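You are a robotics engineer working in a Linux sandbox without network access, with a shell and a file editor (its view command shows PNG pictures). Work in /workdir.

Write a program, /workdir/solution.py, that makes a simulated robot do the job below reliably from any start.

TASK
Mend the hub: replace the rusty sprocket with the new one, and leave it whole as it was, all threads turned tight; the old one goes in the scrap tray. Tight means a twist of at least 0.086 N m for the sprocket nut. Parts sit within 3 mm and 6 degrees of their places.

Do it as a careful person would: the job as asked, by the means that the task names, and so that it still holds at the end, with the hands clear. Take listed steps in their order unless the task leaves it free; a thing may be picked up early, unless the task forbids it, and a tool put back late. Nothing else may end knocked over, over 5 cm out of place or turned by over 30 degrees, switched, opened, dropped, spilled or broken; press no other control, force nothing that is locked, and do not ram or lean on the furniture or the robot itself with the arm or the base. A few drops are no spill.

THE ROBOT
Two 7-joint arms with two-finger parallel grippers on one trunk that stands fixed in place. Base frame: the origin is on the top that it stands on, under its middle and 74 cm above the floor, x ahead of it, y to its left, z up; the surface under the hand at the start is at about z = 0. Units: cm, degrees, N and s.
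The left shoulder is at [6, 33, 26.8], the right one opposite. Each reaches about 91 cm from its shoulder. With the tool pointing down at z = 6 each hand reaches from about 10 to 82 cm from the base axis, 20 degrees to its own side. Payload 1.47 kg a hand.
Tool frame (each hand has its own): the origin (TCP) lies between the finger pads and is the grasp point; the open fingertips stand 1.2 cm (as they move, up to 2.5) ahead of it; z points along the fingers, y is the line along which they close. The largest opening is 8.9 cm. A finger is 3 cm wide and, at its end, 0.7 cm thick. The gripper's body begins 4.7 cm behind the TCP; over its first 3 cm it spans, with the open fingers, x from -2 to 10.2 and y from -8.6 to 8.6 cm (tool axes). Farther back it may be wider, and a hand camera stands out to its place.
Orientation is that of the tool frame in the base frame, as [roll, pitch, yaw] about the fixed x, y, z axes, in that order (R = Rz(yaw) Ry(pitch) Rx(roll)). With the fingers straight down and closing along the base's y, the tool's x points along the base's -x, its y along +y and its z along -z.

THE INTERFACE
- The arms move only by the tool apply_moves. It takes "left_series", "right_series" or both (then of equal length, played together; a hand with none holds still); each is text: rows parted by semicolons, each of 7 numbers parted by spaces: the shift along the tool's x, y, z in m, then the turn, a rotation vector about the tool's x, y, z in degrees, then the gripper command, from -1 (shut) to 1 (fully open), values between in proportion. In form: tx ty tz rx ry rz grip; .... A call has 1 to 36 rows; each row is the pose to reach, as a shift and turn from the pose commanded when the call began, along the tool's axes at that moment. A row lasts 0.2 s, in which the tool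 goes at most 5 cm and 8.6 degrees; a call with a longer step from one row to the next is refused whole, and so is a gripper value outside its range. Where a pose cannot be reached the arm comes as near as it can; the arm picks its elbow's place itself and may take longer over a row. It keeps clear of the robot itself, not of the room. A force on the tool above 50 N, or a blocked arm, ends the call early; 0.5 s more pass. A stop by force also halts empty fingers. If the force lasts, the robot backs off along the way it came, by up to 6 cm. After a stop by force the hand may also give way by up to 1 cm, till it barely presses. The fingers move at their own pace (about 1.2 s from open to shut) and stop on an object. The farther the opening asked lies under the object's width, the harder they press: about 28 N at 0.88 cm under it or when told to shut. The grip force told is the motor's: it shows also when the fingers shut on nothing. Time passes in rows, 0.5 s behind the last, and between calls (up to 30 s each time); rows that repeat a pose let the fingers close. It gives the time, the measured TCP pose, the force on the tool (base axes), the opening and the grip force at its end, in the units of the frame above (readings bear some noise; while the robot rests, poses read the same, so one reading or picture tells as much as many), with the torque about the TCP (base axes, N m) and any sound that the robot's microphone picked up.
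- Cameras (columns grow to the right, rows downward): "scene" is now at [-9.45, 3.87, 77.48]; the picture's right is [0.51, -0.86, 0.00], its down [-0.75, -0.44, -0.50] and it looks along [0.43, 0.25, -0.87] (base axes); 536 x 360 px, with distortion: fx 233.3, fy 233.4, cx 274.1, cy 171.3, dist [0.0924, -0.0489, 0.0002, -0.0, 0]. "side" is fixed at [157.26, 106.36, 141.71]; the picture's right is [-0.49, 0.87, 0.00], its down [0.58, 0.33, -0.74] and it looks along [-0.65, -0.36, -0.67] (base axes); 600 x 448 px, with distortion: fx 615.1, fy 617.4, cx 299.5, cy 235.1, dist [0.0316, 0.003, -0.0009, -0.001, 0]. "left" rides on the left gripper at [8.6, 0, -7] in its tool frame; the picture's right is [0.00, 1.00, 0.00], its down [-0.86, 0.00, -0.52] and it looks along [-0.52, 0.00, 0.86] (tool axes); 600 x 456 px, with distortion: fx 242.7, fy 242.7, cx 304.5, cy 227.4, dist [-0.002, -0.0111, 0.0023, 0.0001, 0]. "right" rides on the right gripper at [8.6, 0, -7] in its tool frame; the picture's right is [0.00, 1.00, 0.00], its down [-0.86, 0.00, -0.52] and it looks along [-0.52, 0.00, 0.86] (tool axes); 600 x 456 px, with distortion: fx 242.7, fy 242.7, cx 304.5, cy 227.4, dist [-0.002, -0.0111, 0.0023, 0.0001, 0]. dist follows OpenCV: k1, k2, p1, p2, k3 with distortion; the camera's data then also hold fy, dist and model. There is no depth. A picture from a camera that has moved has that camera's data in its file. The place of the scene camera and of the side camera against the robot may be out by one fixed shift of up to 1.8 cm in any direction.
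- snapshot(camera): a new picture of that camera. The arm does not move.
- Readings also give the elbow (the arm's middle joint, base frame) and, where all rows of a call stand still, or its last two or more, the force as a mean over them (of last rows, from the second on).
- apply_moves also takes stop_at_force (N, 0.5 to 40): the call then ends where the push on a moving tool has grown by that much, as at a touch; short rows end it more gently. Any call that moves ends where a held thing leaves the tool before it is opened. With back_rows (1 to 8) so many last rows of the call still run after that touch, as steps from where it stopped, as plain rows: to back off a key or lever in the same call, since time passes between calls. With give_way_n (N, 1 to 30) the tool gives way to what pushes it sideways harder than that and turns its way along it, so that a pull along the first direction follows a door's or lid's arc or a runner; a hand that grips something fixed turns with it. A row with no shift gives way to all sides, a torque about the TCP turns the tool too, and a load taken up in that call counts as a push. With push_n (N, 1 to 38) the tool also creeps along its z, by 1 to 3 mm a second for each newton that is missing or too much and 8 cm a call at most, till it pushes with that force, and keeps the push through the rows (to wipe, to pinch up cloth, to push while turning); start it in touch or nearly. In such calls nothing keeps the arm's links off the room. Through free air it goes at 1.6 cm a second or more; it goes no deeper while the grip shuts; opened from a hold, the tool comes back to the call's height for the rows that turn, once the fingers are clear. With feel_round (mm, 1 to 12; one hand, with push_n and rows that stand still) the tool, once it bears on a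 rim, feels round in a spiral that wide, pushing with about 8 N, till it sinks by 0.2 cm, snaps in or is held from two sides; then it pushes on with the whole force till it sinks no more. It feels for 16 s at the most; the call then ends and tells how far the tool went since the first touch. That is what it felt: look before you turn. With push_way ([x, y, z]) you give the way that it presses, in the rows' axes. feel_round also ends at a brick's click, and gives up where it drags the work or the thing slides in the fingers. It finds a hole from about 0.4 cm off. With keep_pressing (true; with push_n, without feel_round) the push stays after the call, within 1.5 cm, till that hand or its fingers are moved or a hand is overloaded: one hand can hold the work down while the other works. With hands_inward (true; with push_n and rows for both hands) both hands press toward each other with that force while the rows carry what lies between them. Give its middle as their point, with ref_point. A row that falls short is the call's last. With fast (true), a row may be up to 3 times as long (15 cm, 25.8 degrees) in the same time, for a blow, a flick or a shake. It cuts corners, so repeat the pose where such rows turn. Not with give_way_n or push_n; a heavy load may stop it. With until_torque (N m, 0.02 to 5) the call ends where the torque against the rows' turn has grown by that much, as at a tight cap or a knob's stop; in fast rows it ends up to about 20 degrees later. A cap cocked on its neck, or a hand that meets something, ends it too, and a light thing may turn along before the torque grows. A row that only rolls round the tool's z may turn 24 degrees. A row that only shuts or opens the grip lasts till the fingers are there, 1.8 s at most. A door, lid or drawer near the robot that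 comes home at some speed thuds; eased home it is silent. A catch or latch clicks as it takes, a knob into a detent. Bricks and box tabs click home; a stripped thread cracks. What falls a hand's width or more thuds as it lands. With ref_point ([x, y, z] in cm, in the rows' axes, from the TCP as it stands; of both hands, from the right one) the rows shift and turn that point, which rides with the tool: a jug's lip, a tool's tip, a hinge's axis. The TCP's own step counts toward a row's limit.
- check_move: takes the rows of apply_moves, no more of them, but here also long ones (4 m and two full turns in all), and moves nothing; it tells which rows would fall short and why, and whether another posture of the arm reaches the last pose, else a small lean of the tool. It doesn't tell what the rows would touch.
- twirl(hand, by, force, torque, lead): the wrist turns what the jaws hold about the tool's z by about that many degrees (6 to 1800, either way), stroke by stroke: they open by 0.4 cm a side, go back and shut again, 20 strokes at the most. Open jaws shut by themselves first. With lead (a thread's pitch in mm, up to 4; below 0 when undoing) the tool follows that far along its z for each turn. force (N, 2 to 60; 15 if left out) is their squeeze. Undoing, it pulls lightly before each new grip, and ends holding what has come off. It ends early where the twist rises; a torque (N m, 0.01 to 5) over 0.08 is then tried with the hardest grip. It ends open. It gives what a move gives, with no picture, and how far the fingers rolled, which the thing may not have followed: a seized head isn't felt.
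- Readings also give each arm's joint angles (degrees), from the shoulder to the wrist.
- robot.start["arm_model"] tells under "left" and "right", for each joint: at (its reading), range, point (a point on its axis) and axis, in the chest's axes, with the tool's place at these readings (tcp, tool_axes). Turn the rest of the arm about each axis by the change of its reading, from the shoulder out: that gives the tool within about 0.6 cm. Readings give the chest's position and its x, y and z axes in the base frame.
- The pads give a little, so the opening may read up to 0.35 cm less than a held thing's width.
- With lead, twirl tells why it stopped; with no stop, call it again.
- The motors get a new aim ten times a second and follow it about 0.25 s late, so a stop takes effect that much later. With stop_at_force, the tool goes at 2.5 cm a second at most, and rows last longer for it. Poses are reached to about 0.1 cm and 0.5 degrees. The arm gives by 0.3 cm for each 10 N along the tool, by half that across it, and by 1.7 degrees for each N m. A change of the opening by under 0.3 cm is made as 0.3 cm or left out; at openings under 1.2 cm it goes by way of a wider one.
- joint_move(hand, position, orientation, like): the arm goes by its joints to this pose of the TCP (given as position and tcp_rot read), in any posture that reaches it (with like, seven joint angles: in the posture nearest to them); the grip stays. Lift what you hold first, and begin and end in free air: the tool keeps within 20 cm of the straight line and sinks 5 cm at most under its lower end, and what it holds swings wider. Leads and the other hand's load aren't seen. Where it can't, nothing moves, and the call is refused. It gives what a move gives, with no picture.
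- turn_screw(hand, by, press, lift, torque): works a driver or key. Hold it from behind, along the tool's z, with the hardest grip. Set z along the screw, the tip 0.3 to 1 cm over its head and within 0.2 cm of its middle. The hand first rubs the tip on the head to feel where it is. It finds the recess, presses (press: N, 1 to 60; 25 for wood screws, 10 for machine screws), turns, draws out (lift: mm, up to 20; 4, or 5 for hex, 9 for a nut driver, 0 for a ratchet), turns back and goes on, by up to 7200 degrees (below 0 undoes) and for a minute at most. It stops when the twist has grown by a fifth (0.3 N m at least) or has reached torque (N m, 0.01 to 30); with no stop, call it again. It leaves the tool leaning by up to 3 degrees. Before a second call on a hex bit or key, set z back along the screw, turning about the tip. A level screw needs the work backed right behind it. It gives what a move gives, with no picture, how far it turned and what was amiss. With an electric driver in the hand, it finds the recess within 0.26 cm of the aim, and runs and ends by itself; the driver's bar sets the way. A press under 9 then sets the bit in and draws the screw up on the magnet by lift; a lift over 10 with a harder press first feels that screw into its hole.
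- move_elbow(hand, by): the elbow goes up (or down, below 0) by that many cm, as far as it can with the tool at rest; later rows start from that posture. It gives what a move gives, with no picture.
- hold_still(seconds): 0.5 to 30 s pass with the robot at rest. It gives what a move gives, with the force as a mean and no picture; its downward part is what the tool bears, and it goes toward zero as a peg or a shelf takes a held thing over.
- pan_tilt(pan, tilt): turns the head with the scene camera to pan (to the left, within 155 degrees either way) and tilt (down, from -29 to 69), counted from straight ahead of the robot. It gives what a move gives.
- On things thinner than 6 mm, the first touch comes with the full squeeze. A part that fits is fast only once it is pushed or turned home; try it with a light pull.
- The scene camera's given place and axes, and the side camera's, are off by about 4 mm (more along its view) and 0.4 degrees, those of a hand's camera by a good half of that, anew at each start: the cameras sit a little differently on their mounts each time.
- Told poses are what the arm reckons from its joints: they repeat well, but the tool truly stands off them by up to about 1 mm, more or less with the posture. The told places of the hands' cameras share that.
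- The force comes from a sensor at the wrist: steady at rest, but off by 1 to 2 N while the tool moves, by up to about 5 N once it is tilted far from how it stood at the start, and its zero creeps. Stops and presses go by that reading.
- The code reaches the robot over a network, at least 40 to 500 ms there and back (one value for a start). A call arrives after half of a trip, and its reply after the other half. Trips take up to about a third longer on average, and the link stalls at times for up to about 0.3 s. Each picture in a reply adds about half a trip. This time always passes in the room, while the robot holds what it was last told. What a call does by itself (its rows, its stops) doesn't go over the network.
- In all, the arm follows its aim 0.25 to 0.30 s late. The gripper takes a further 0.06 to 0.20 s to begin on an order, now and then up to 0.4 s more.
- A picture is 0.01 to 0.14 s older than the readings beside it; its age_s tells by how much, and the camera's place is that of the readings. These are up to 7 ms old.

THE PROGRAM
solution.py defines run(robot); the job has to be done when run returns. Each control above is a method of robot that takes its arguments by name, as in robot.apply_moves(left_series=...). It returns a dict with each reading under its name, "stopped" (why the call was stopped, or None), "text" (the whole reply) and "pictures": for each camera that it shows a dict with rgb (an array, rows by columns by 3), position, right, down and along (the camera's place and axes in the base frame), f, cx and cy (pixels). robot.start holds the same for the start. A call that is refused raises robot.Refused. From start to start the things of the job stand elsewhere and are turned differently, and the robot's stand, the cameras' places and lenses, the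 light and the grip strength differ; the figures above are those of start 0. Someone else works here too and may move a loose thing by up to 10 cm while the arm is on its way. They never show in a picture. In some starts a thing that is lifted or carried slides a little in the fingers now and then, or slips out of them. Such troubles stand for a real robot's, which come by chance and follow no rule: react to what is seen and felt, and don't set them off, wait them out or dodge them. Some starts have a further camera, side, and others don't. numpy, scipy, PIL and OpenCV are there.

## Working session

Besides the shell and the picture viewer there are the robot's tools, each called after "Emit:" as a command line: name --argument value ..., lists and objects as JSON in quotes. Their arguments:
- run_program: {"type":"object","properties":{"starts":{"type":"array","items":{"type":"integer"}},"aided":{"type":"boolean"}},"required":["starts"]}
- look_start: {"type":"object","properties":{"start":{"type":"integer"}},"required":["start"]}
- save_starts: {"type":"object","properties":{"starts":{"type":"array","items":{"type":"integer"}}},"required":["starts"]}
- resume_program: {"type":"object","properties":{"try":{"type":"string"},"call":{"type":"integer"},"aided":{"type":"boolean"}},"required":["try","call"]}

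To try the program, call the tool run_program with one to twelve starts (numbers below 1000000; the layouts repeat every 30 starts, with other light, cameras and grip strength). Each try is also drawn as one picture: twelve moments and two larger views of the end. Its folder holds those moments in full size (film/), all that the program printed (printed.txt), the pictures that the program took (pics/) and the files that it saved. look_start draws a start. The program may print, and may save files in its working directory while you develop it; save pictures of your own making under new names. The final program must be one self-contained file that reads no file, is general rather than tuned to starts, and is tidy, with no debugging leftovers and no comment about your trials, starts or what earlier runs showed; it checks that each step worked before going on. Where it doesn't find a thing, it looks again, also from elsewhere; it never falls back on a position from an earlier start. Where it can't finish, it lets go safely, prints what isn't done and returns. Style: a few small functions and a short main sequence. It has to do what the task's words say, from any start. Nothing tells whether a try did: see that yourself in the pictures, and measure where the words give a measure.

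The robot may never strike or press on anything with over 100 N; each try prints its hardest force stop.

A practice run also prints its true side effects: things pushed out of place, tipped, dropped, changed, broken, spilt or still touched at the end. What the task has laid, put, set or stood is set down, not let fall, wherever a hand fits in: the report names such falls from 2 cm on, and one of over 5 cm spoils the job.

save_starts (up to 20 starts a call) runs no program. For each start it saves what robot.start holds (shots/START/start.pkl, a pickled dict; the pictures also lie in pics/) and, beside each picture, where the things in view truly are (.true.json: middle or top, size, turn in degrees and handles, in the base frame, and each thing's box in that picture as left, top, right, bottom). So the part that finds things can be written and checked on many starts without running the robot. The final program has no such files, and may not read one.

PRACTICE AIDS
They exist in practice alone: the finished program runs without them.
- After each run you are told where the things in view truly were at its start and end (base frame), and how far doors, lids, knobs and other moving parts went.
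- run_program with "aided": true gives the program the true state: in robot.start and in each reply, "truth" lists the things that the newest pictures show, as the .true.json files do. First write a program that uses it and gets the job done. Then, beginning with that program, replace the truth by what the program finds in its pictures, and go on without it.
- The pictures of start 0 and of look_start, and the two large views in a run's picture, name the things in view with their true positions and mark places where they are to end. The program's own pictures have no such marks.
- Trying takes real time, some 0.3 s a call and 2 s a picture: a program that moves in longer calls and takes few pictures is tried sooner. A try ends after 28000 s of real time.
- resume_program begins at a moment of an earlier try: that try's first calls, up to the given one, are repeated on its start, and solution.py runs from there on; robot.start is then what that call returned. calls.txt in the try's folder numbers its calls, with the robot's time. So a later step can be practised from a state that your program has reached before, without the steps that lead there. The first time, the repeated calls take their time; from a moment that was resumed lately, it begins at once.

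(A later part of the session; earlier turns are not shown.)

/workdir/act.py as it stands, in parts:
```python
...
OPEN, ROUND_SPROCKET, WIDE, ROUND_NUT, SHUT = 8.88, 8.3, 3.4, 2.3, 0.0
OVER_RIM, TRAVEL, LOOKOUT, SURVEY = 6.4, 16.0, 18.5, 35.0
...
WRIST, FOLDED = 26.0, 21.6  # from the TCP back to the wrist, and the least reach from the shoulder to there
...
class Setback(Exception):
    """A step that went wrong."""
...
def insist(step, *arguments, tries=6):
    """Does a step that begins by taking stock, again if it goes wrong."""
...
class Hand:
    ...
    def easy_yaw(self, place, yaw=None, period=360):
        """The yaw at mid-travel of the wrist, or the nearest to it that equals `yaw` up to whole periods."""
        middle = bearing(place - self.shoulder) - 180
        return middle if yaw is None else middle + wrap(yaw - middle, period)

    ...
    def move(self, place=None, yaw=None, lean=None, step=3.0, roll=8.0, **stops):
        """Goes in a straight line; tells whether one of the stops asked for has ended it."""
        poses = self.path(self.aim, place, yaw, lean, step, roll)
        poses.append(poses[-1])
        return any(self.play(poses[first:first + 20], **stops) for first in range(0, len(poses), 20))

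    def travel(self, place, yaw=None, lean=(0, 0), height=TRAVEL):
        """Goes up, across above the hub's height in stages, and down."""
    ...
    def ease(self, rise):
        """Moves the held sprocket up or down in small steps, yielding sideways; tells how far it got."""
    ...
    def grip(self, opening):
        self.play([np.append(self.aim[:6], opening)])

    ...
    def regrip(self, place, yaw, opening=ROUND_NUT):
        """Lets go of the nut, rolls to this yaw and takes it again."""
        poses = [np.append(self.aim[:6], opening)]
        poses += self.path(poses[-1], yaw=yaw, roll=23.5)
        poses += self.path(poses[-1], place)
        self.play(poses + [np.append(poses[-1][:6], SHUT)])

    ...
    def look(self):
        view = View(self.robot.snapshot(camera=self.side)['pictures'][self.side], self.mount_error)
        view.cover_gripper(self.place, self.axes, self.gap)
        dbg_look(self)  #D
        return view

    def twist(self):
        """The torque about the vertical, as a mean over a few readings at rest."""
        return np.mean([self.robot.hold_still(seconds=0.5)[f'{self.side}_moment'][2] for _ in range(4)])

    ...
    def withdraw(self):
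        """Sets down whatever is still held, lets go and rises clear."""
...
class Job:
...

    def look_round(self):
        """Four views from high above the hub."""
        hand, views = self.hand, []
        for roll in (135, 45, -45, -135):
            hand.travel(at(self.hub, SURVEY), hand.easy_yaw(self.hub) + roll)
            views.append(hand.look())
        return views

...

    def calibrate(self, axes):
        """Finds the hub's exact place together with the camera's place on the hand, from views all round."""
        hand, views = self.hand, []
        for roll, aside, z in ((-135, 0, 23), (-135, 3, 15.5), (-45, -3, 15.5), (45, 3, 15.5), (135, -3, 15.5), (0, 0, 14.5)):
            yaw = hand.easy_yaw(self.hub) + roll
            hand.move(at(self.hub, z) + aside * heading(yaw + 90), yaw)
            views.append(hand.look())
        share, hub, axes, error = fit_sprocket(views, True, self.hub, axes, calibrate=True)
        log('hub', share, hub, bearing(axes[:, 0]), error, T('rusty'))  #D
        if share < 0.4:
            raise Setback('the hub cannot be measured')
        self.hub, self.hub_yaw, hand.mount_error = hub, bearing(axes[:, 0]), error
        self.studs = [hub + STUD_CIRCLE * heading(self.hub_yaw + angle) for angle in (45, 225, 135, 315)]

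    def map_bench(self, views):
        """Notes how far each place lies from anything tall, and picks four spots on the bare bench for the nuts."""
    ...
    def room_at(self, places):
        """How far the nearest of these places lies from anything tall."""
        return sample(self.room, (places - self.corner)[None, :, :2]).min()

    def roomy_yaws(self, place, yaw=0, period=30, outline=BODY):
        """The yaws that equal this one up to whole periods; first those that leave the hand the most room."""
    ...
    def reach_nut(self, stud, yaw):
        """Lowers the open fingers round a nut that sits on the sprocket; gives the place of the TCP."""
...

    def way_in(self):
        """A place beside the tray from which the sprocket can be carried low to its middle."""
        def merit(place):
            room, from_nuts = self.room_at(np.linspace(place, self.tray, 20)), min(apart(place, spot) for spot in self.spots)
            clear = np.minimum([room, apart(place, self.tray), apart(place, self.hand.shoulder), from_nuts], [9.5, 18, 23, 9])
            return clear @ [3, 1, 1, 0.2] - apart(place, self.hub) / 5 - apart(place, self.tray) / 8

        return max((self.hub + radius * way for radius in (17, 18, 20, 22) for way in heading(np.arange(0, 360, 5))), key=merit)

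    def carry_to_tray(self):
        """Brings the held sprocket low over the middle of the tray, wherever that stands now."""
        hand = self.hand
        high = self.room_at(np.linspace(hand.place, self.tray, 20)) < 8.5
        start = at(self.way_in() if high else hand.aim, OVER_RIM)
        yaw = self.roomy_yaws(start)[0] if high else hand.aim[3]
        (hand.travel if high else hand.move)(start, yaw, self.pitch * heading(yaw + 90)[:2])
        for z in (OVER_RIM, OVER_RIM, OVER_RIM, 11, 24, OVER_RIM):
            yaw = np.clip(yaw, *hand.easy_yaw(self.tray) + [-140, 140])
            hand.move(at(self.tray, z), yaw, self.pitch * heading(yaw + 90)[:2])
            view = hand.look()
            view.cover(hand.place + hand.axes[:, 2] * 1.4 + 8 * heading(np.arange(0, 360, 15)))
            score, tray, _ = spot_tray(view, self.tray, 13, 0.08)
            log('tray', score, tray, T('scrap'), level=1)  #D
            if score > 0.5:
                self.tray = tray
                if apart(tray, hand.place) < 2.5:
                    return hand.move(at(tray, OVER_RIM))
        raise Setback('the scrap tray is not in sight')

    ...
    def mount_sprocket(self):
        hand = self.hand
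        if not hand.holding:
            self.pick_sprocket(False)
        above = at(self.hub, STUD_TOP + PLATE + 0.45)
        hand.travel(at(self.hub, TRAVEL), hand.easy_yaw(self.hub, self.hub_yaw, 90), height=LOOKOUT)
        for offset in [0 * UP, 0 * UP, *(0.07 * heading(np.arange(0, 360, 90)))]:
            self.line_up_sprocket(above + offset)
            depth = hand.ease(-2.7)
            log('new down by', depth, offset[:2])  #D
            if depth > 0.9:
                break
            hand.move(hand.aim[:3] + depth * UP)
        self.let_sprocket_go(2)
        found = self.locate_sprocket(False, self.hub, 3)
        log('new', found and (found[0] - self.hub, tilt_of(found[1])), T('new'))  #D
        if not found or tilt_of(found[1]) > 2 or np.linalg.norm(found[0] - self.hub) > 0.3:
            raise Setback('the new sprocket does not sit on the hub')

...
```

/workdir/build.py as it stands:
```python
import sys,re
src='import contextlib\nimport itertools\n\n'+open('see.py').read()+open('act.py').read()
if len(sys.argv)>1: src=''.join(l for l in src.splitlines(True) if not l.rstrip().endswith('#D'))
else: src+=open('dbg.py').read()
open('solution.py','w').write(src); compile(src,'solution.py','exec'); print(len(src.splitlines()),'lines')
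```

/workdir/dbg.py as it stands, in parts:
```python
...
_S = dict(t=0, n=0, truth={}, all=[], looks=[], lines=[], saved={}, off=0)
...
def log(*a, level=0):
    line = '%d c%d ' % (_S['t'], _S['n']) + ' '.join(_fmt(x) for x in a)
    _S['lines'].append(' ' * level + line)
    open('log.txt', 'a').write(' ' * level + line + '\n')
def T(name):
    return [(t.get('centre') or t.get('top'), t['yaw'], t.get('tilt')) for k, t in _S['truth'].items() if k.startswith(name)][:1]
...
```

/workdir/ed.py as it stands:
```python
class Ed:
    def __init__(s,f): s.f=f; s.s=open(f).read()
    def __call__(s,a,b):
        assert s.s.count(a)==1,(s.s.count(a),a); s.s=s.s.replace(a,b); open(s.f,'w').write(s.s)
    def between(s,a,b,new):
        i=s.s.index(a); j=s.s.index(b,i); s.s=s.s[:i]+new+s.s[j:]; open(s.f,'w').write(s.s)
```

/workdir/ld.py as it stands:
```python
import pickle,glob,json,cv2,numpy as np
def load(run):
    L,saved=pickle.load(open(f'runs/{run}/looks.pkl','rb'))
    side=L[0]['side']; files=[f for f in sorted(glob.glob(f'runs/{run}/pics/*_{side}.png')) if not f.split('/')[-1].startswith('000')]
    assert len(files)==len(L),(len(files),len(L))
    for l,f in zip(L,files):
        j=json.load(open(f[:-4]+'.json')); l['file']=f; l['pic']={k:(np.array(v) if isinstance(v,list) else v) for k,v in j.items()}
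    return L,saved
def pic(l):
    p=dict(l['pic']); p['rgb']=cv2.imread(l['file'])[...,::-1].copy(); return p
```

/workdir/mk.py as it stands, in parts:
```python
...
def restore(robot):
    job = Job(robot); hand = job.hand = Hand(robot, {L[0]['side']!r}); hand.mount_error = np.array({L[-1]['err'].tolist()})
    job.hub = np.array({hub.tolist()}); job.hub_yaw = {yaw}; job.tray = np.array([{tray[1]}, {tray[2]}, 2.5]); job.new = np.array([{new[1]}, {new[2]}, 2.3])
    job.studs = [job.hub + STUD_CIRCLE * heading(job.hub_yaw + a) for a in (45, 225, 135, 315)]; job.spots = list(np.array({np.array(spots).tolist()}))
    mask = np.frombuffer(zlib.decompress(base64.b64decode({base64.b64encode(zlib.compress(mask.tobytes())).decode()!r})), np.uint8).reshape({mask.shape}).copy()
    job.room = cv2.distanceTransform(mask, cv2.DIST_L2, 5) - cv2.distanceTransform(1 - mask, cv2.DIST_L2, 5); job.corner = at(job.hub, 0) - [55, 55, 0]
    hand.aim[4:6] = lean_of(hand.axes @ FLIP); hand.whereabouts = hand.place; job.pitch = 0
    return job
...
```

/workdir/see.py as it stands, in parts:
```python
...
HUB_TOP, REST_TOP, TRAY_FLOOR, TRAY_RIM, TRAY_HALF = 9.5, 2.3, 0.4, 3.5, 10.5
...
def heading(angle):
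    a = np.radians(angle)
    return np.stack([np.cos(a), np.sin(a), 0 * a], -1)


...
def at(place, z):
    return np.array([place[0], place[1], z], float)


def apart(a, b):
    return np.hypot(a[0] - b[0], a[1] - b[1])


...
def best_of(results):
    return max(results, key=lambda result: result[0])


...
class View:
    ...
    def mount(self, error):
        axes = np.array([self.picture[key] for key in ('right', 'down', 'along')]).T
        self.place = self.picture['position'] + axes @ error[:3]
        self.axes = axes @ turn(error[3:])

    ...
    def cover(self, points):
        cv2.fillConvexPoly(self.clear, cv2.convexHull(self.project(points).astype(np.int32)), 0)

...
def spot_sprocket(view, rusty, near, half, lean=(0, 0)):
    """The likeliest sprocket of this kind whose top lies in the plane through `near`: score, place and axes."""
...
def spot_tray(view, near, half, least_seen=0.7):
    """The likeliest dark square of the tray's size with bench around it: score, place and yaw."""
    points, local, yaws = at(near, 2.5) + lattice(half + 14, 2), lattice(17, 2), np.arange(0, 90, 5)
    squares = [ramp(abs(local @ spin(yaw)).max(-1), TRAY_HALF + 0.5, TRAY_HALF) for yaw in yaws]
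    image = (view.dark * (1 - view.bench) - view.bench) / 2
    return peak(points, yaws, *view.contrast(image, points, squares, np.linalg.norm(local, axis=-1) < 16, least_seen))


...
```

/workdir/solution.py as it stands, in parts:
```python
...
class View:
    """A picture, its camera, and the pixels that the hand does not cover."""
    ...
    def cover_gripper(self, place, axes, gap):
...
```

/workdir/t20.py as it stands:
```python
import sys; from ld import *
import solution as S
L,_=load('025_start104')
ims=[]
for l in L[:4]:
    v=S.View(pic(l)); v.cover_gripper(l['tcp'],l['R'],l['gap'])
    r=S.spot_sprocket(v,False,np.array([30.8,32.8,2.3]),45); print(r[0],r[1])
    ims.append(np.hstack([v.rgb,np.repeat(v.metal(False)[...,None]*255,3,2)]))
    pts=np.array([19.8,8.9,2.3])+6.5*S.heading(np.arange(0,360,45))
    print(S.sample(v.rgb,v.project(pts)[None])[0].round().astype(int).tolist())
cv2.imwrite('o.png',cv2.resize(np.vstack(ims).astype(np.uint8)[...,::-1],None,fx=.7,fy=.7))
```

```bash
cd /workdir && python - <<'E'
from ed import Ed
rep=Ed('act.py')
rep.between("    def look_round(self):","    def calibrate(self",'''    def look_round(self, height=SURVEY):
        """Four views from high above the hub."""
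        hand, views = self.hand, []
        for roll in (135, 45, -45, -135):
            hand.travel(at(self.hub, height), hand.easy_yaw(self.hub) + roll)
            views.append(hand.look())
        return views

    def survey(self):
        """Finds the hub exactly, the tray, the new sprocket and room for the nuts."""
        views = []
        for height in (SURVEY, SURVEY + 9, SURVEY - 7):
            views += self.look_round(height)
            hub = best_of(spot_sprocket(view, True, self.hub, 6) for view in views)
            tray = best_of(spot_tray(view, self.hub, 45) for view in views)
            new = best_of(spot_sprocket(view, False, at(self.hub, REST_TOP), 45) for view in views)
            log('tray', tray, T('scrap'), 'new', new[:2], T('new sprocket'), 'old', hub[0])  #D
            if hub[0] > 0.3 and tray[0] > 0.6 and new[0] > 0.35:
                break
        else:
            raise Setback('a sprocket or the scrap tray is not in sight')
        self.hub, self.tray, self.new = hub[1], tray[1], new[1]
        insist(self.calibrate, hub[2], tries=2)
        for view in views:
            view.mount(self.hand.mount_error)
        self.map_bench(views)

''')
rep('''    def way_in(self):''','''    def level_lean(self, yaw):
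        """The lean of the hand that keeps the held sprocket level."""
        return self.pitch * heading(yaw + 90)[:2]

    def carry(self, place, yaws):
        """Takes the held sprocket to the place, with the first of these yaws that keeps the wrist off the shoulder."""
        hand, offset = self.hand, WRIST * np.sin(np.radians(self.pitch))
        yaw = max(yaws, key=lambda yaw: min(apart(place + offset * heading(yaw), hand.shoulder), FOLDED))
        hand.travel(place, yaw, self.level_lean(yaw), TRAVEL + np.hypot(*hand.aim[4:6]) / 10)

    def way_in(self):''')
rep.between("        high = self.room_at(","            view = hand.look()\n            view.cover(hand.place",'''        if self.room_at(np.linspace(hand.place, self.tray, 20)) > 8.5:
            hand.move(at(hand.aim, OVER_RIM), lean=self.level_lean(hand.aim[3]))
        else:
            start = at(self.way_in(), OVER_RIM)
            self.carry(start, self.roomy_yaws(start))
        for z in (OVER_RIM, OVER_RIM, OVER_RIM, 11, 24, OVER_RIM):
            yaw = np.clip(hand.aim[3], *hand.easy_yaw(self.tray) + [-140, 140])
            hand.move(at(self.tray, z), yaw, self.level_lean(yaw))
''')
rep("hand.travel(at(self.hub, TRAVEL), hand.easy_yaw(self.hub, self.hub_yaw, 90), height=LOOKOUT)","self.carry(at(self.hub, TRAVEL), self.roomy_yaws(self.hub, self.hub_yaw, 90))")
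E
cat > ex19.py <<'E'
def _run(robot):
    job = restore(robot); hand = job.hand; hand.aim[6] = SHUT; true = job.tray.copy()
    hand.ease(2.4)
    for k, off in enumerate((0, 30, 120, 210, 300)):
        job.tray = true + (9.5 * heading(off) if k else 0)
        if apart(job.tray, job.hub) < 19: continue
        try:
            insist(job.scrap_sprocket, tries=3); print(k, job.tray - true, int(_S['t']))
        except Setback as s: print(k, 'FAILED', s)
    hand.withdraw()
E
python mk.py 025_start100 ex19.py
```

```text
(no output)
```

Emit:
resume_program --try "025_start100" --call 219 --aided true

```text
start 100: the program ran to its end; ended at 837 s after 190 calls; force stops 0; side effects: none; picture: runs/034_start100/film.png
truly, at the start (base frame, cm): new sprocket middle [19.4, 14.9, 2.0], turned -166.0 degrees; sprocket nut middle [30.8, 28.3, 10.0], turned -135.0 degrees; sprocket nut middle [35.3, 32.8, 10.0], turned -135.0 degrees; sprocket nut middle [30.8, 37.3, 10.0], turned -135.0 degrees; sprocket nut middle [26.3, 32.8, 10.0], turned -135.0 degrees; rusty sprocket middle [30.8, 32.8, 9.2], turned -135.0 degrees; scrap top [51.3, 52.7, 0.4], turned -105.0 degrees; scrap tray middle [51.3, 52.7, 1.8], turned -105.0 degrees; leaflet middle [56.0, 12.5, 13.3], turned -149.0 degrees
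truly, at the end (base frame, cm): new sprocket middle [19.4, 14.9, 2.0], turned -166.0 degrees; sprocket nut middle [49.9, 33.9, 0.5], turned -15.0 degrees; sprocket nut middle [21.8, -2.1, 0.5], turned 45.0 degrees; sprocket nut middle [32.8, 52.9, 0.5], turned -15.0 degrees; sprocket nut middle [27.9, 50.9, 0.5], turned 105.0 degrees; rusty sprocket middle [51.6, 53.2, 0.8], turned -60.0 degrees; scrap top [51.3, 52.7, 0.4], turned -105.0 degrees; scrap tray middle [51.3, 52.7, 1.8], turned -105.0 degrees
0 [0. 0. 0.] 606
Once more, as the scrap tray is not in sight.
Once more, as the scrap tray is not in sight.
1 FAILED the scrap tray is not in sight
2 [ 0.25 -0.27  0.  ] 714
3 [ 0.27 -0.25  0.  ] 773
4 [0.25 0.27 0.  ] 834
t 836 real 313
```

```bash
cd /workdir && cut -c1-130 $(ls -d runs/* | tail -1)/log.txt | grep -E "tray|SETBACK|STOP|OFF" | head -30
```

```text
 594 c23 tray 0.92 [51.28 52.87 2.50] (((51.30 52.70 0.40) -105.00 None))
 656 c61 tray 0.00 [56.51 56.12 2.50] (((51.30 52.70 0.40) -105.00 None))
 657 c63 tray 0.00 [56.51 56.12 2.50] (((51.30 52.70 0.40) -105.00 None))
 659 c65 tray 0.00 [56.51 56.12 2.50] (((51.30 52.70 0.40) -105.00 None))
 661 c67 tray 0.09 [73.51 30.62 2.50] (((51.30 52.70 0.40) -105.00 None))
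 664 c69 tray 0.49 [34.51 84.62 2.50] (((51.30 52.70 0.40) -105.00 None))
 666 c71 tray 0.00 [57.01 55.62 2.50] (((51.30 52.70 0.40) -105.00 None))
666 c71 SETBACK scrap_sprocket the scrap tray is not in sight [59.50 57.63 6.36] 7.40
 670 c76 tray 0.00 [57.01 55.62 2.50] (((51.30 52.70 0.40) -105.00 None))
 672 c78 tray 0.00 [57.01 55.62 2.50] (((51.30 52.70 0.40) -105.00 None))
 673 c80 tray 0.00 [57.01 55.62 2.50] (((51.30 52.70 0.40) -105.00 None))
 675 c82 tray 0.08 [59.51 32.12 2.50] (((51.30 52.70 0.40) -105.00 None))
 678 c84 tray 0.49 [34.51 84.62 2.50] (((51.30 52.70 0.40) -105.00 None))
 681 c86 tray 0.00 [55.51 57.12 2.50] (((51.30 52.70 0.40) -105.00 None))
681 c86 SETBACK scrap_sprocket the scrap tray is not in sight [59.52 57.60 6.43] 7.40
 685 c91 tray 0.00 [57.01 55.12 2.50] (((51.30 52.70 0.40) -105.00 None))
 687 c93 tray 0.00 [57.01 55.12 2.50] (((51.30 52.70 0.40) -105.00 None))
 688 c95 tray 0.00 [57.01 55.12 2.50] (((51.30 52.70 0.40) -105.00 None))
 690 c97 tray 0.10 [77.01 33.12 2.50] (((51.30 52.70 0.40) -105.00 None))
 693 c99 tray 0.49 [34.51 84.62 2.50] (((51.30 52.70 0.40) -105.00 None))
 696 c101 tray 0.00 [56.51 56.12 2.50] (((51.30 52.70 0.40) -105.00 None))
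 699 c104 tray 0.98 [50.03 53.60 2.50] (((51.30 52.70 0.40) -105.00 None))
 701 c106 tray 0.88 [51.53 52.60 2.50] (((51.30 52.70 0.40) -105.00 None))
 759 c142 tray 0.96 [50.05 53.12 2.50] (((51.30 52.70 0.40) -105.00 None))
 761 c144 tray 0.87 [51.55 52.62 2.50] (((51.30 52.70 0.40) -105.00 None))
 820 c181 tray 0.73 [51.53 51.64 2.50] (((51.30 52.70 0.40) -105.00 None))
 822 c183 tray 0.89 [51.53 53.14 2.50] (((51.30 52.70 0.40) -105.00 None))
```

```bash
cd /workdir && cat > t24.py <<'E'
from ld import *
import solution as S
L,_=load('034_start100'); ims=[]
for l in [l for l in L if l['n'] in (61,67,69)]:
    v=S.View(pic(l),l['err']); v.cover_gripper(l['tcp'],l['R'],l['gap']); v.cover(l['tcp']+l['R'][:,2]*1.4+8*S.heading(np.arange(0,360,15)))
    ims.append(np.vstack([v.rgb[...,::-1],np.dstack([v.bench*255,v.dark*(1-v.bench)*255,(1-v.clear)*160])]))
cv2.imwrite('o.png',cv2.resize(np.hstack(ims).clip(0,255).astype(np.uint8),None,fx=.65,fy=.65))
E
python t24.py
```

```text
(no output)
```

View /workdir/o.png

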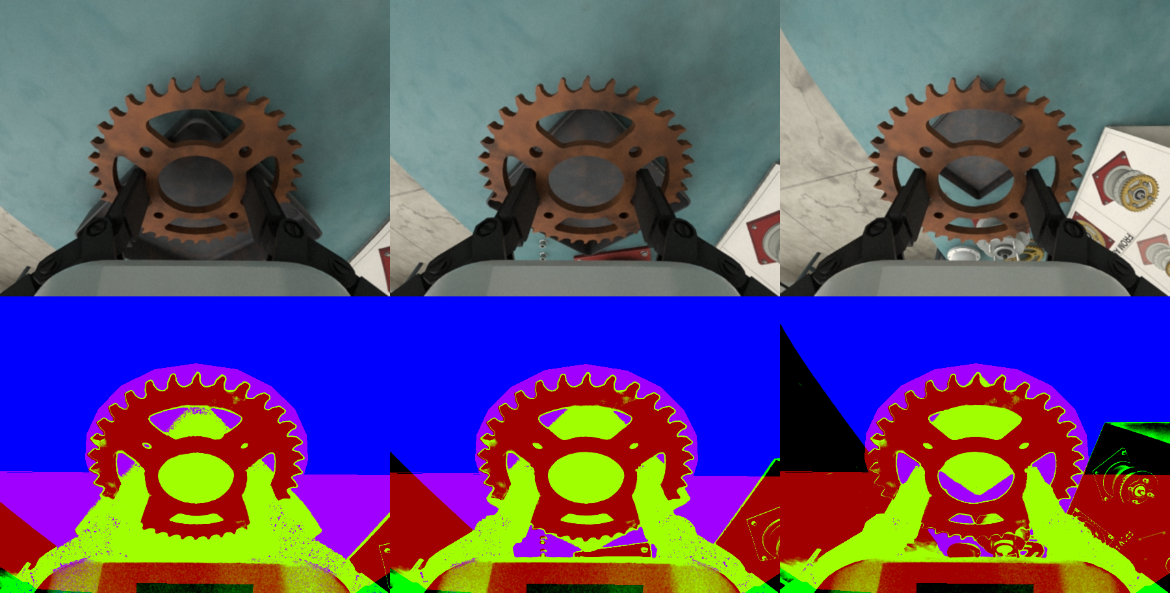

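```bash
cd /workdir && python - <<'E'
from ed import Ed
rep=Ed('act.py')
rep('''        for z in (OVER_RIM, OVER_RIM, OVER_RIM, 11, 24, OVER_RIM):
            yaw = np.clip(hand.aim[3], *hand.easy_yaw(self.tray) + [-140, 140])
            hand.move(at(self.tray, z), yaw, self.level_lean(yaw))
''','''        middle = hand.easy_yaw(self.tray)
        for yaw in np.repeat(middle + [np.clip(hand.aim[3] - middle, -130, 130), 110, 0, -110], 2):
            hand.move(at(self.tray, OVER_RIM), yaw, self.level_lean(yaw))
''')
rep("            if score > 0.5:\n                self.tray = tray","            if score > 0.6 and apart(tray, self.tray) < 15:\n                self.tray = tray")
E
sed -i 's/enumerate((0, 30, 120, 210, 300))/enumerate((0, 45, 0, 90, 330))/' ex19.py; python mk.py 025_start100 ex19.py
```

```text
(no output)
```

Emit:
resume_program --try "025_start100" --call 219 --aided true

```text
start 100: the program ran to its end; ended at 908 s after 214 calls; force stops 0; side effects: none; picture: runs/035_start100/film.png
truly, at the start (base frame, cm): new sprocket middle [19.4, 14.9, 2.0], turned -166.0 degrees; sprocket nut middle [30.8, 28.3, 10.0], turned -135.0 degrees; sprocket nut middle [35.3, 32.8, 10.0], turned -135.0 degrees; sprocket nut middle [30.8, 37.3, 10.0], turned -135.0 degrees; sprocket nut middle [26.3, 32.8, 10.0], turned -135.0 degrees; rusty sprocket middle [30.8, 32.8, 9.2], turned -135.0 degrees; scrap top [51.3, 52.7, 0.4], turned -105.0 degrees; scrap tray middle [51.3, 52.7, 1.8], turned -105.0 degrees; leaflet middle [56.0, 12.5, 13.3], turned -149.0 degrees
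truly, at the end (base frame, cm): new sprocket middle [19.4, 14.9, 2.0], turned -166.0 degrees; sprocket nut middle [49.9, 33.9, 0.5], turned -15.0 degrees; sprocket nut middle [21.8, -2.1, 0.5], turned 45.0 degrees; sprocket nut middle [32.8, 52.9, 0.5], turned -15.0 degrees; sprocket nut middle [27.9, 50.9, 0.5], turned 105.0 degrees; rusty sprocket middle [51.5, 52.7, 0.8], turned -70.0 degrees; scrap top [51.4, 52.7, 0.4], turned -105.0 degrees; scrap tray middle [51.4, 52.7, 1.8], turned -105.0 degrees
0 [0. 0. 0.] 606
Once more, as the held part has slipped out.
1 [ 0.22 -0.28  0.  ] 709
2 [0. 0. 0.] 783
3 [0. 0. 0.] 842
4 [ 0.23 -0.25  0.  ] 905
t 908 real 464
```

```bash
cd /workdir && cut -c1-60 $(ls -d runs/* | tail -1)/log.txt | grep -E "tray|SETBACK|STOP|OFF" | head -30; python build.py
```

```text
 594 c23 tray 0.92 [51.28 52.87 2.50] (((51.30 52.70 0.40) -
632 c43 STOP stopped in row 2 (left hand): the held thing le
632 c43 OFF AIM [51.84 53.19 3.56] [51.42 53.01 2.82 -149.91
634 c44 SETBACK scrap_sprocket the held part has slipped out
636 c47 OFF AIM [51.62 53.15 3.16] [51.84 53.19 3.56 -149.91
 685 c75 tray 0.00 [56 56.59 2.50] (((51.40 52.70 0.40) -105
 687 c77 tray 0.00 [56 56.59 2.50] (((51.40 52.70 0.40) -105
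 691 c79 tray 0.98 [53 54.09 2.50] (((51.40 52.70 0.40) -105
 693 c81 tray 0.89 [51 52.59 2.50] (((51.40 52.70 0.40) -105
 697 c83 tray 0.89 [51.50 52.59 2.50] (((51.40 52.70 0.40) -
 759 c121 tray 0.07 [55.78 52.87 2.50] (((51.40 52.70 0.40) 
 761 c123 tray 0.07 [47.28 65.37 2.50] (((51.40 52.70 0.40) 
 765 c125 tray 0.94 [54.78 51.37 2.50] (((51.40 52.70 0.40) 
 767 c127 tray 0.80 [51.28 52.87 2.50] (((51.40 52.70 0.40) 
 771 c129 tray 0.91 [51.28 52.87 2.50] (((51.40 52.70 0.40) 
 828 c165 tray 0.94 [51.28 53.37 2.50] (((51.40 52.70 0.40) 
 830 c167 tray 0.91 [51.28 52.87 2.50] (((51.40 52.70 0.40) 
 891 c205 tray 0.87 [51.51 53.12 2.50] (((51.40 52.70 0.40) 
 893 c207 tray 0.89 [51.51 52.62 2.50] (((51.40 52.70 0.40) 
1129 lines
```

```bash
cd /workdir && python t20.py | grep -v '^\[\[' ; cp act.py act_v4.py; cp see.py see_v4.py
```

```text
0.6083119 [19.8  8.8  2.3]
0.5398461 [20.13  9.13  2.3 ]
0.6234664 [20.13  8.8   2.3 ]
0.16711134 [53.47  7.13  2.3 ]
```

Emit:
run_program --starts '[104,101,106,110,111,114,115,116,117,122,125,126]'

```text
start 104: the program ran to its end; ended at 1299 s after 607 calls; force stops 0; side effects: none; picture: runs/036_start104/film.png
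truly, at the start (base frame, cm): new sprocket middle [19.8, 8.9, 2.0], turned -104.0 degrees; sprocket nut middle [30.8, 28.3, 10.0], turned -135.0 degrees; sprocket nut middle [35.3, 32.8, 10.0], turned -135.0 degrees; sprocket nut middle [30.8, 37.3, 10.0], turned -135.0 degrees; sprocket nut middle [26.3, 32.8, 10.0], turned -135.0 degrees; rusty sprocket middle [30.8, 32.8, 9.2], turned -135.0 degrees; scrap top [53.7, 54.3, 0.4], turned -165.0 degrees; leaflet middle [61.0, 8.7, 13.3], turned -142.0 degrees; scrap tray middle [53.7, 54.3, 1.8], turned -165.0 degrees; sprocket rest middle [19.8, 8.9, 0.8], turned -104.0 degrees
truly, at the end (base frame, cm): new sprocket middle [30.9, 32.8, 9.2], turned -45.0 degrees; sprocket nut middle [30.8, 28.3, 10.0], turned 73.0 degrees; sprocket nut middle [35.3, 32.8, 10.0], turned 83.0 degrees; sprocket nut middle [30.8, 37.3, 10.0], turned 92.0 degrees; sprocket nut middle [26.3, 32.8, 10.0], turned 80.0 degrees; rusty sprocket middle [53.9, 54.4, 0.8], turned -90.0 degrees; scrap top [53.7, 54.3, 0.4], turned -165.0 degrees; leaflet middle [61.0, 8.7, 13.3], turned -142.0 degrees; scrap tray middle [53.7, 54.3, 1.8], turned -165.0 degrees; sprocket rest middle [19.8, 8.9, 0.8], turned -104.0 degrees
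The hub is mended.
t 1299 real 1547

start 101: the program ran to its end; ended at 1451 s after 660 calls; force stops 0; side effects: none; picture: runs/036_start101/film.png
truly, at the start (base frame, cm): new sprocket middle [12.2, 15.3, 2.0], turned -134.0 degrees; sprocket nut middle [30.8, 28.3, 10.0], turned -135.0 degrees; sprocket nut middle [35.3, 32.8, 10.0], turned -135.0 degrees; sprocket nut middle [30.8, 37.3, 10.0], turned -135.0 degrees; sprocket nut middle [26.3, 32.8, 10.0], turned -135.0 degrees; rusty sprocket middle [30.8, 32.8, 9.2], turned -135.0 degrees; scrap top [44.5, 57.3, 0.4], turned -134.0 degrees; scrap tray middle [44.5, 57.3, 1.8], turned -134.0 degrees; leaflet middle [56.8, 8.7, 13.3], turned -150.0 degrees; sprocket rest middle [12.2, 15.3, 0.8], turned -134.0 degrees
truly, at the end (base frame, cm): new sprocket middle [30.9, 32.8, 9.2], turned -135.0 degrees; sprocket nut middle [30.8, 28.3, 10.0], turned -9.0 degrees; sprocket nut middle [35.3, 32.8, 10.0], turned -157.0 degrees; sprocket nut middle [30.8, 37.3, 10.0], turned 94.0 degrees; sprocket nut middle [26.3, 32.8, 10.0], turned 82.0 degrees; rusty sprocket middle [44.1, 57.2, 0.8], turned -26.0 degrees; scrap top [44.6, 57.3, 0.4], turned -134.0 degrees; leaflet middle [56.8, 8.7, 13.3], turned -150.0 degrees; scrap tray middle [44.6, 57.3, 1.8], turned -134.0 degrees
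Once more, as the held part has slipped out.
Once more, as the held part has slipped out.
Once more, as the held part has slipped out.
The hub is mended.
t 1450 real 1598

start 106: the program ran to its end; ended at 1318 s after 602 calls; force stops 0; side effects: none; picture: runs/036_start106/film.png
truly, at the start (base frame, cm): new sprocket middle [16.0, 9.6, 2.0], turned -115.0 degrees; sprocket nut middle [30.8, 28.3, 10.0], turned -135.0 degrees; sprocket nut middle [35.3, 32.8, 10.0], turned -135.0 degrees; sprocket nut middle [30.8, 37.3, 10.0], turned -135.0 degrees; sprocket nut middle [26.3, 32.8, 10.0], turned -135.0 degrees; rusty sprocket middle [30.8, 32.8, 9.2], turned -135.0 degrees; scrap top [47.3, 53.3, 0.4], turned -148.0 degrees; scrap tray middle [47.3, 53.3, 1.8], turned -148.0 degrees; leaflet middle [57.5, 12.4, 13.3], turned -136.0 degrees; sprocket rest middle [16.0, 9.6, 0.8], turned -115.0 degrees
truly, at the end (base frame, cm): new sprocket middle [30.9, 32.8, 9.2], turned -135.0 degrees; sprocket nut middle [30.8, 28.3, 10.0], turned 73.0 degrees; sprocket nut middle [35.3, 32.8, 10.0], turned 81.0 degrees; sprocket nut middle [30.8, 37.3, 10.0], turned -148.0 degrees; sprocket nut middle [26.3, 32.8, 10.0], turned 83.0 degrees; rusty sprocket middle [47.4, 53.4, 0.8], turned -30.0 degrees; scrap top [47.3, 53.3, 0.4], turned -148.0 degrees; leaflet middle [57.5, 12.4, 13.3], turned -136.0 degrees; scrap tray middle [47.3, 53.3, 1.8], turned -148.0 degrees
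The hub is mended.
t 1317 real 1550

start 110: the program ran to its end; ended at 1251 s after 605 calls; force stops 0; side effects: none; picture: runs/036_start110/film.png
truly, at the start (base frame, cm): new sprocket middle [51.9, -40.8, 2.0], turned -60.0 degrees; sprocket nut middle [35.3, -32.8, 10.0], turned -45.0 degrees; sprocket nut middle [30.8, -28.3, 10.0], turned -45.0 degrees; sprocket nut middle [26.3, -32.8, 10.0], turned -45.0 degrees; sprocket nut middle [30.8, -37.3, 10.0], turned -45.0 degrees; rusty sprocket middle [30.8, -32.8, 9.2], turned -45.0 degrees; scrap top [19.4, -10.0, 0.4], turned -71.0 degrees; sprocket rest middle [51.9, -40.8, 0.8], turned -60.0 degrees; scrap tray middle [19.4, -10.0, 1.8], turned -71.0 degrees; leaflet middle [63.8, -14.8, 13.3], turned -44.0 degrees
truly, at the end (base frame, cm): new sprocket middle [30.8, -32.8, 9.2], turned -45.0 degrees; sprocket nut middle [35.3, -32.8, 10.0], turned -38.0 degrees; sprocket nut middle [30.8, -28.3, 10.0], turned -27.0 degrees; sprocket nut middle [26.3, -32.8, 10.0], turned -157.0 degrees; sprocket nut middle [30.8, -37.3, 10.0], turned -170.0 degrees; rusty sprocket middle [19.5, -9.8, 0.8], turned 0.0 degrees; scrap top [19.4, -10.0, 0.4], turned -71.0 degrees; sprocket rest middle [51.9, -40.8, 0.8], turned -60.0 degrees; leaflet middle [63.8, -14.8, 13.3], turned -44.0 degrees; scrap tray middle [19.4, -10.0, 1.8], turned -71.0 degrees
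The hub is mended.
t 1251 real 1472

start 111: the program ran to its end; ended at 1400 s after 606 calls; force stops 0; side effects: none; picture: runs/036_start111/film.png
truly, at the start (base frame, cm): new sprocket middle [31.5, -4.0, 2.0], turned 110.0 degrees; sprocket nut middle [35.4, -23.7, 10.0], turned 135.0 degrees; sprocket nut middle [39.9, -28.2, 10.0], turned 135.0 degrees; sprocket nut middle [44.4, -23.7, 10.0], turned 135.0 degrees; sprocket nut middle [39.9, -19.2, 10.0], turned 135.0 degrees; rusty sprocket middle [39.9, -23.7, 9.2], turned 135.0 degrees; scrap top [59.3, -41.0, 0.4], turned 141.0 degrees; leaflet middle [19.1, -63.8, 13.3], turned 131.0 degrees; sprocket rest middle [31.5, -4.0, 0.8], turned 110.0 degrees; scrap tray middle [59.3, -41.0, 1.8], turned 141.0 degrees
truly, at the end (base frame, cm): new sprocket middle [39.9, -23.7, 9.2], turned 135.0 degrees; sprocket nut middle [35.4, -23.7, 10.0], turned -21.0 degrees; sprocket nut middle [39.9, -28.2, 10.0], turned 152.0 degrees; sprocket nut middle [44.4, -23.7, 10.0], turned 36.0 degrees; sprocket nut middle [39.9, -19.2, 10.0], turned -18.0 degrees; rusty sprocket middle [59.6, -41.0, 0.8], turned 90.0 degrees; scrap top [59.3, -41.0, 0.4], turned 141.0 degrees; scrap tray middle [59.3, -41.0, 1.8], turned 141.0 degrees; sprocket rest middle [31.5, -4.0, 0.8], turned 110.0 degrees
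The hub is mended.
t 1399 real 1608

start 114: the program ran to its end; ended at 1247 s after 601 calls; force stops 0; side effects: none; picture: runs/036_start114/film.png
truly, at the start (base frame, cm): new sprocket middle [31.7, -1.6, 2.0], turned 149.0 degrees; sprocket nut middle [35.4, -23.7, 10.0], turned 135.0 degrees; sprocket nut middle [39.9, -28.2, 10.0], turned 135.0 degrees; sprocket nut middle [44.4, -23.7, 10.0], turned 135.0 degrees; sprocket nut middle [39.9, -19.2, 10.0], turned 135.0 degrees; rusty sprocket middle [39.9, -23.7, 9.2], turned 135.0 degrees; scrap top [66.0, -40.9, 0.4], turned 141.0 degrees; sprocket rest middle [31.7, -1.6, 0.8], turned 149.0 degrees; leaflet middle [19.2, -61.8, 13.3], turned 137.0 degrees
truly, at the end (base frame, cm): new sprocket middle [39.9, -23.7, 9.2], turned 135.0 degrees; sprocket nut middle [35.4, -23.7, 10.0], turned 100.0 degrees; sprocket nut middle [39.9, -28.2, 10.0], turned 32.0 degrees; sprocket nut middle [44.4, -23.7, 10.0], turned 155.0 degrees; sprocket nut middle [39.9, -19.2, 10.0], turned 104.0 degrees; rusty sprocket middle [66.3, -41.1, 0.8], turned 90.0 degrees; scrap top [66.0, -40.9, 0.4], turned 141.0 degrees; sprocket rest middle [31.7, -1.6, 0.8], turned 149.0 degrees; scrap tray middle [66.0, -40.9, 1.8], turned 141.0 degrees
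Once more, as the nut has slid in the fingers.
Once more, as the held part has slipped out.
The hub is mended.
t 1247 real 1503

start 115: the program ran to its end; ended at 1381 s after 661 calls; force stops 0; side effects: none; picture: runs/036_start115/film.png
truly, at the start (base frame, cm): new sprocket middle [24.9, 9.7, 2.0], turned -143.0 degrees; sprocket nut middle [30.8, 28.3, 10.0], turned -135.0 degrees; sprocket nut middle [35.3, 32.8, 10.0], turned -135.0 degrees; sprocket nut middle [30.8, 37.3, 10.0], turned -135.0 degrees; sprocket nut middle [26.3, 32.8, 10.0], turned -135.0 degrees; rusty sprocket middle [30.8, 32.8, 9.2], turned -135.0 degrees; scrap top [41.5, 53.1, 0.4], turned -122.0 degrees; leaflet middle [58.6, 5.6, 13.3], turned -127.0 degrees; scrap tray middle [41.5, 53.1, 1.8], turned -122.0 degrees; sprocket rest middle [24.9, 9.7, 0.8], turned -143.0 degrees
truly, at the end (base frame, cm): new sprocket middle [30.9, 32.8, 9.2], turned -135.0 degrees; sprocket nut middle [30.8, 28.3, 10.0], turned 134.0 degrees; sprocket nut middle [35.3, 32.8, 10.0], turned 84.0 degrees; sprocket nut middle [30.8, 37.3, 10.0], turned -146.0 degrees; sprocket nut middle [26.3, 32.8, 10.0], turned 83.0 degrees; rusty sprocket middle [41.4, 53.7, 0.8], turned -33.0 degrees; scrap top [41.6, 53.3, 0.4], turned -123.0 degrees; scrap tray middle [41.6, 53.3, 1.8], turned -123.0 degrees; sprocket rest middle [24.9, 9.7, 0.8], turned -143.0 degrees; leaflet middle [58.6, 5.6, 13.3], turned -127.0 degrees
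Once more, as the held part has slipped out.
Once more, as the held part has slipped out.
Once more, as the held part has slipped out.
The hub is mended.
t 1381 real 1565

start 116: the program ran to its end; ended at 1393 s after 626 calls; force stops 0; side effects: none; picture: runs/036_start116/film.png
truly, at the start (base frame, cm): new sprocket middle [21.5, 11.0, 2.0], turned -118.0 degrees; sprocket nut middle [30.8, 28.3, 10.0], turned -135.0 degrees; sprocket nut middle [35.3, 32.8, 10.0], turned -135.0 degrees; sprocket nut middle [30.8, 37.3, 10.0], turned -135.0 degrees; sprocket nut middle [26.3, 32.8, 10.0], turned -135.0 degrees; rusty sprocket middle [30.8, 32.8, 9.2], turned -135.0 degrees; scrap top [43.6, 52.2, 0.4], turned -133.0 degrees; leaflet middle [54.9, 2.7, 13.3], turned -149.0 degrees; scrap tray middle [43.6, 52.2, 1.8], turned -133.0 degrees; sprocket rest middle [21.5, 11.0, 0.8], turned -118.0 degrees
truly, at the end (base frame, cm): new sprocket middle [30.9, 32.8, 9.2], turned -135.0 degrees; sprocket nut middle [30.8, 37.3, 10.0], turned -146.0 degrees; sprocket nut middle [30.8, 28.3, 10.0], turned -169.0 degrees; sprocket nut middle [35.3, 32.8, 10.0], turned -157.0 degrees; sprocket nut middle [26.3, 32.8, 10.0], turned -159.0 degrees; rusty sprocket middle [43.4, 52.8, 0.8], turned -30.0 degrees; scrap top [43.6, 52.2, 0.4], turned -133.0 degrees; scrap tray middle [43.6, 52.2, 1.8], turned -133.0 degrees; sprocket rest middle [21.5, 11.0, 0.8], turned -118.0 degrees; leaflet middle [54.9, 2.7, 13.3], turned -149.0 degrees
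The hub is mended.
t 1392 real 1578

start 117: the program ran to its end; ended at 1433 s after 603 calls; force stops 0; side effects: none; picture: runs/036_start117/film.png
truly, at the start (base frame, cm): new sprocket middle [11.0, 15.8, 2.0], turned -141.0 degrees; sprocket nut middle [30.8, 28.3, 10.0], turned -135.0 degrees; sprocket nut middle [35.3, 32.8, 10.0], turned -135.0 degrees; sprocket nut middle [30.8, 37.3, 10.0], turned -135.0 degrees; sprocket nut middle [26.3, 32.8, 10.0], turned -135.0 degrees; rusty sprocket middle [30.8, 32.8, 9.2], turned -135.0 degrees; scrap top [42.3, 54.6, 0.4], turned -104.0 degrees; scrap tray middle [42.3, 54.6, 1.8], turned -104.0 degrees; leaflet middle [48.9, 8.8, 13.3], turned -132.0 degrees
truly, at the end (base frame, cm): new sprocket middle [30.9, 32.8, 9.2], turned -135.0 degrees; sprocket nut middle [30.8, 28.3, 10.0], turned 72.0 degrees; sprocket nut middle [35.3, 32.8, 10.0], turned 84.0 degrees; sprocket nut middle [30.8, 37.3, 10.0], turned -146.0 degrees; sprocket nut middle [26.3, 32.8, 10.0], turned -157.0 degrees; rusty sprocket middle [42.8, 55.0, 0.8], turned -30.0 degrees; scrap top [42.3, 54.6, 0.4], turned -104.0 degrees; leaflet middle [48.9, 8.8, 13.3], turned -132.0 degrees; scrap tray middle [42.3, 54.6, 1.8], turned -104.0 degrees
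The hub is mended.
t 1432 real 1668

start 122: the program ran to its end; ended at 1307 s after 597 calls; force stops 0; side effects: none; picture: runs/036_start122/film.png
truly, at the start (base frame, cm): new sprocket middle [48.4, -38.9, 2.0], turned -85.0 degrees; sprocket nut middle [35.3, -32.8, 10.0], turned -45.0 degrees; sprocket nut middle [30.8, -28.3, 10.0], turned -45.0 degrees; sprocket nut middle [26.3, -32.8, 10.0], turned -45.0 degrees; sprocket nut middle [30.8, -37.3, 10.0], turned -45.0 degrees; rusty sprocket middle [30.8, -32.8, 9.2], turned -45.0 degrees; scrap top [21.1, -6.4, 0.4], turned -48.0 degrees; leaflet middle [58.2, -10.2, 13.3], turned -48.0 degrees; scrap tray middle [21.1, -6.4, 1.8], turned -48.0 degrees; sprocket rest middle [48.4, -38.9, 0.8], turned -85.0 degrees
truly, at the end (base frame, cm): new sprocket middle [30.8, -32.8, 9.2], turned -45.0 degrees; sprocket nut middle [35.3, -32.8, 10.0], turned -38.0 degrees; sprocket nut middle [30.8, -28.3, 10.0], turned -27.0 degrees; sprocket nut middle [26.3, -32.8, 10.0], turned -158.0 degrees; sprocket nut middle [30.8, -37.3, 10.0], turned -167.0 degrees; rusty sprocket middle [20.9, -7.0, 0.8], turned 30.0 degrees; scrap top [21.1, -6.4, 0.4], turned -48.0 degrees; sprocket rest middle [48.4, -38.9, 0.8], turned -85.0 degrees; leaflet middle [58.2, -10.2, 13.3], turned -48.0 degrees
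The hub is mended.
t 1307 real 1511

start 125: the program ran to its end; ended at 1304 s after 601 calls; force stops 0; side effects: none; picture: runs/036_start125/film.png
truly, at the start (base frame, cm): new sprocket middle [21.8, -9.8, 2.0], turned -65.0 degrees; sprocket nut middle [21.8, 11.8, 10.0], turned -90.0 degrees; sprocket nut middle [21.8, 18.2, 10.0], turned -90.0 degrees; sprocket nut middle [15.4, 18.2, 10.0], turned -90.0 degrees; rusty sprocket middle [18.6, 15.0, 9.2], turned -90.0 degrees; scrap top [31.7, 36.1, 0.4], turned -89.0 degrees; leaflet middle [58.4, 4.9, 13.3], turned -103.0 degrees; sprocket rest middle [21.8, -9.8, 0.8], turned -65.0 degrees; scrap tray middle [31.7, 36.1, 1.8], turned -89.0 degrees
truly, at the end (base frame, cm): new sprocket middle [18.6, 15.0, 9.2], turned -90.0 degrees; sprocket nut middle [21.8, 11.8, 10.0], turned -91.0 degrees; sprocket nut middle [21.8, 18.2, 10.0], turned -80.0 degrees; sprocket nut middle [15.4, 18.2, 10.0], turned -96.0 degrees; sprocket nut middle [15.4, 11.8, 10.0], turned -103.0 degrees; rusty sprocket middle [31.6, 35.8, 0.8], turned -31.0 degrees; scrap top [31.7, 36.1, 0.4], turned -89.0 degrees; sprocket rest middle [21.8, -9.8, 0.8], turned -65.0 degrees; scrap tray middle [31.7, 36.1, 1.8], turned -89.0 degrees
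The hub is mended.
t 1304 real 1534

start 126: the program ran to its end; ended at 1455 s after 674 calls; force stops 0; side effects: none; picture: runs/036_start126/film.png
truly, at the start (base frame, cm): new sprocket middle [27.2, 2.7, 2.0], turned 156.0 degrees; sprocket nut middle [35.4, -23.7, 10.0], turned 135.0 degrees; sprocket nut middle [39.9, -28.2, 10.0], turned 135.0 degrees; sprocket nut middle [44.4, -23.7, 10.0], turned 135.0 degrees; sprocket nut middle [39.9, -19.2, 10.0], turned 135.0 degrees; rusty sprocket middle [39.9, -23.7, 9.2], turned 135.0 degrees; scrap top [58.3, -37.6, 0.4], turned 134.0 degrees; leaflet middle [28.5, -53.9, 13.3], turned 129.0 degrees; scrap tray middle [58.3, -37.6, 1.8], turned 134.0 degrees; sprocket rest middle [27.2, 2.7, 0.8], turned 156.0 degrees
truly, at the end (base frame, cm): new sprocket middle [39.9, -23.7, 9.2], turned 135.0 degrees; sprocket nut middle [44.4, -23.7, 10.0], turned -23.0 degrees; sprocket nut middle [39.9, -28.2, 10.0], turned 31.0 degrees; sprocket nut middle [35.4, -23.7, 10.0], turned 41.0 degrees; sprocket nut middle [39.9, -19.2, 10.0], turned -16.0 degrees; rusty sprocket middle [58.5, -37.3, 0.8], turned 60.0 degrees; scrap top [58.3, -37.6, 0.4], turned 134.0 degrees; scrap tray middle [58.3, -37.6, 1.8], turned 134.0 degrees; leaflet middle [28.5, -53.9, 13.3], turned 129.0 degrees
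Once more, as the held part has slipped out.
The hub is mended.
t 1455 real 1677
```

```bash
cd /workdir && grep -E " spot |set down at|candidate| nut [0-9]" runs/036_start116/log.txt | cut -c1-110; for d in runs/036_*; do grep -HE "STOP|OFF AIM|NOT tight| gap " $d/log.txt | sed -E 's/runs.036_start//; s/.log.txt//; s/stopped in row [0-9]* \([a-z ]*\): //; s/the held thing left the tool; the commanded p/SLIP/' | cut -c1-120; done; for d in runs/036_*; do echo -n "$(grep -c 'nut down' $d/log.txt)/$(grep -c 'new down' $d/log.txt) "; done
```

```text
 48 c29 spot [51.88 32.77 0.00] 9.20 14.00 21.00 45.88
 48 c29 spot [51.88 27.77 0.00] 10.79 13.78 21.59 46.17
 48 c29 spot [55.88 35.77 0.00] 9.80 18.00 25.18 49.95
 48 c29 spot [56.88 30.77 0.00] 13.78 13.78 26.08 50.93
 179 c80 set down at [51.85 32.79 2.76] [-0.10 -0 1.80]
 282 c115 set down at [51.86 27.80 2.86] [0.06 -0.04 1.80]
 395 c156 set down at [55.90 35.78 2.76] [-0.05 -0.01 1.80]
 501 c192 set down at [56.84 30.75 2.79] [0.02 0.01 1.80]
 697 c326 candidate [51.88 32.77 0.50]
 705 c329 nut 0.28 [51.83 34.27 1.00] 56.68
 758 c354 candidate [51.88 27.77 0.50]
 769 c359 nut 0.97 [51.83 27.82 1.00] 45.40
 876 c400 candidate [56.88 30.77 0.50]
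 884 c404 nut 0.98 [56.88 30.82 1.00] 44.77
 1028 c460 candidate [55.88 35.77 0.50]
 1035 c463 nut 0.98 [55.90 35.77 1.00] 45.83
 1157 c510 candidate [54.48 41.97 0.50]
 1166 c515 nut 0.98 [54.40 42.07 1.00] 47.42
101:   594 c240 STOP SLIP [27.77 49.51 6.41] [-37 -20 0 168 0 32 23.00]
101:715 c315 STOP SLIP [18.38 20.98 17.18] [53 -52 -8 164 -5 79 6.00]
101:744 c331 STOP SLIP [17.19 19.20 4.99] [54 -32 -5 177 -2 45 11.00]
101:744 c331 OFF AIM [17.19 19.20 4.99] [16.63 19.59 4.01 -220.46 7.80 9.12 0.00] 139.92 [54 -32 -5 177 -2 45 11.00]
114:947 c452 STOP the held thing left the tool; the commanded  [34.99 -42.31 16.07] [-18 -28 -0 155 0 53 4.00]
115:275 c115 STOP SLIP [51.98 37.59 15.95] [5 3 -11 125 0 52 23.00]
115:   415 c174 STOP SLIP [49.80 29.73 11.26] [6 4 -2 133 0 43 19.00]
115:599 c266 STOP SLIP [27.90 40.76 16.06] [-19 -48 -0 166 -0 61 -12.00]
116:712 c333 gap 0.00
116:721 c338 gap 0.00
116:738 c345 gap 0.00
116:757 c353 gap 0.00
126:1069 c491 gap 0.00
126:1077 c496 gap 0.00
126:1094 c503 gap 0.00
126:1111 c511 gap 0.00
6/1 9/1 11/1 12/1 10/1 6/1 10/1 12/1 9/1 7/1 11/1 15/1 
```

```bash
cd /workdir && cat > ex20.py <<'E'
def _run(robot):
    job = restore(robot); hand = job.hand
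    for stud in job.studs:
        place = job.reach_nut(stud, hand.easy_yaw(stud, job.hub_yaw + 30, 60))
        best = []
        for d in (0, 15, 30, 45):
            hand.regrip(place, hand.easy_yaw(stud) + d); best.append((hand.gap, hand.aim[3]))
            hand.grip(ROUND_NUT)
        hand.move(yaw=min(best)[1]); zero = hand.twist(); hand.grip(SHUT); out = []
        for _ in range(9):
            hand.move(yaw=hand.aim[3] + 1.5); out.append(hand.twist() - zero)
        print(hand.gap, np.array(out)); hand.grip(ROUND_NUT)
    hand.withdraw()
E
python mk.py 025_start108 ex20.py; grep -E " hub |tight" runs/025_start108/log.txt | cut -c1-60
```

```text
55 c35 hub 0.83 [30.82 -32.89 9.50] 45.00 [0.08 0.19 0.12 -0
1161 c534 tight -0.03 [0.14 0.18 0.12] 1.29
1178 c548 tight -0.02 [0.13 0.15 0.14] 1.29
1197 c563 tight -0.03 [0.17 0.15 0.14] 1.29
1216 c578 tight -0.01 [0.14 0.15 0.11] 1.29
```

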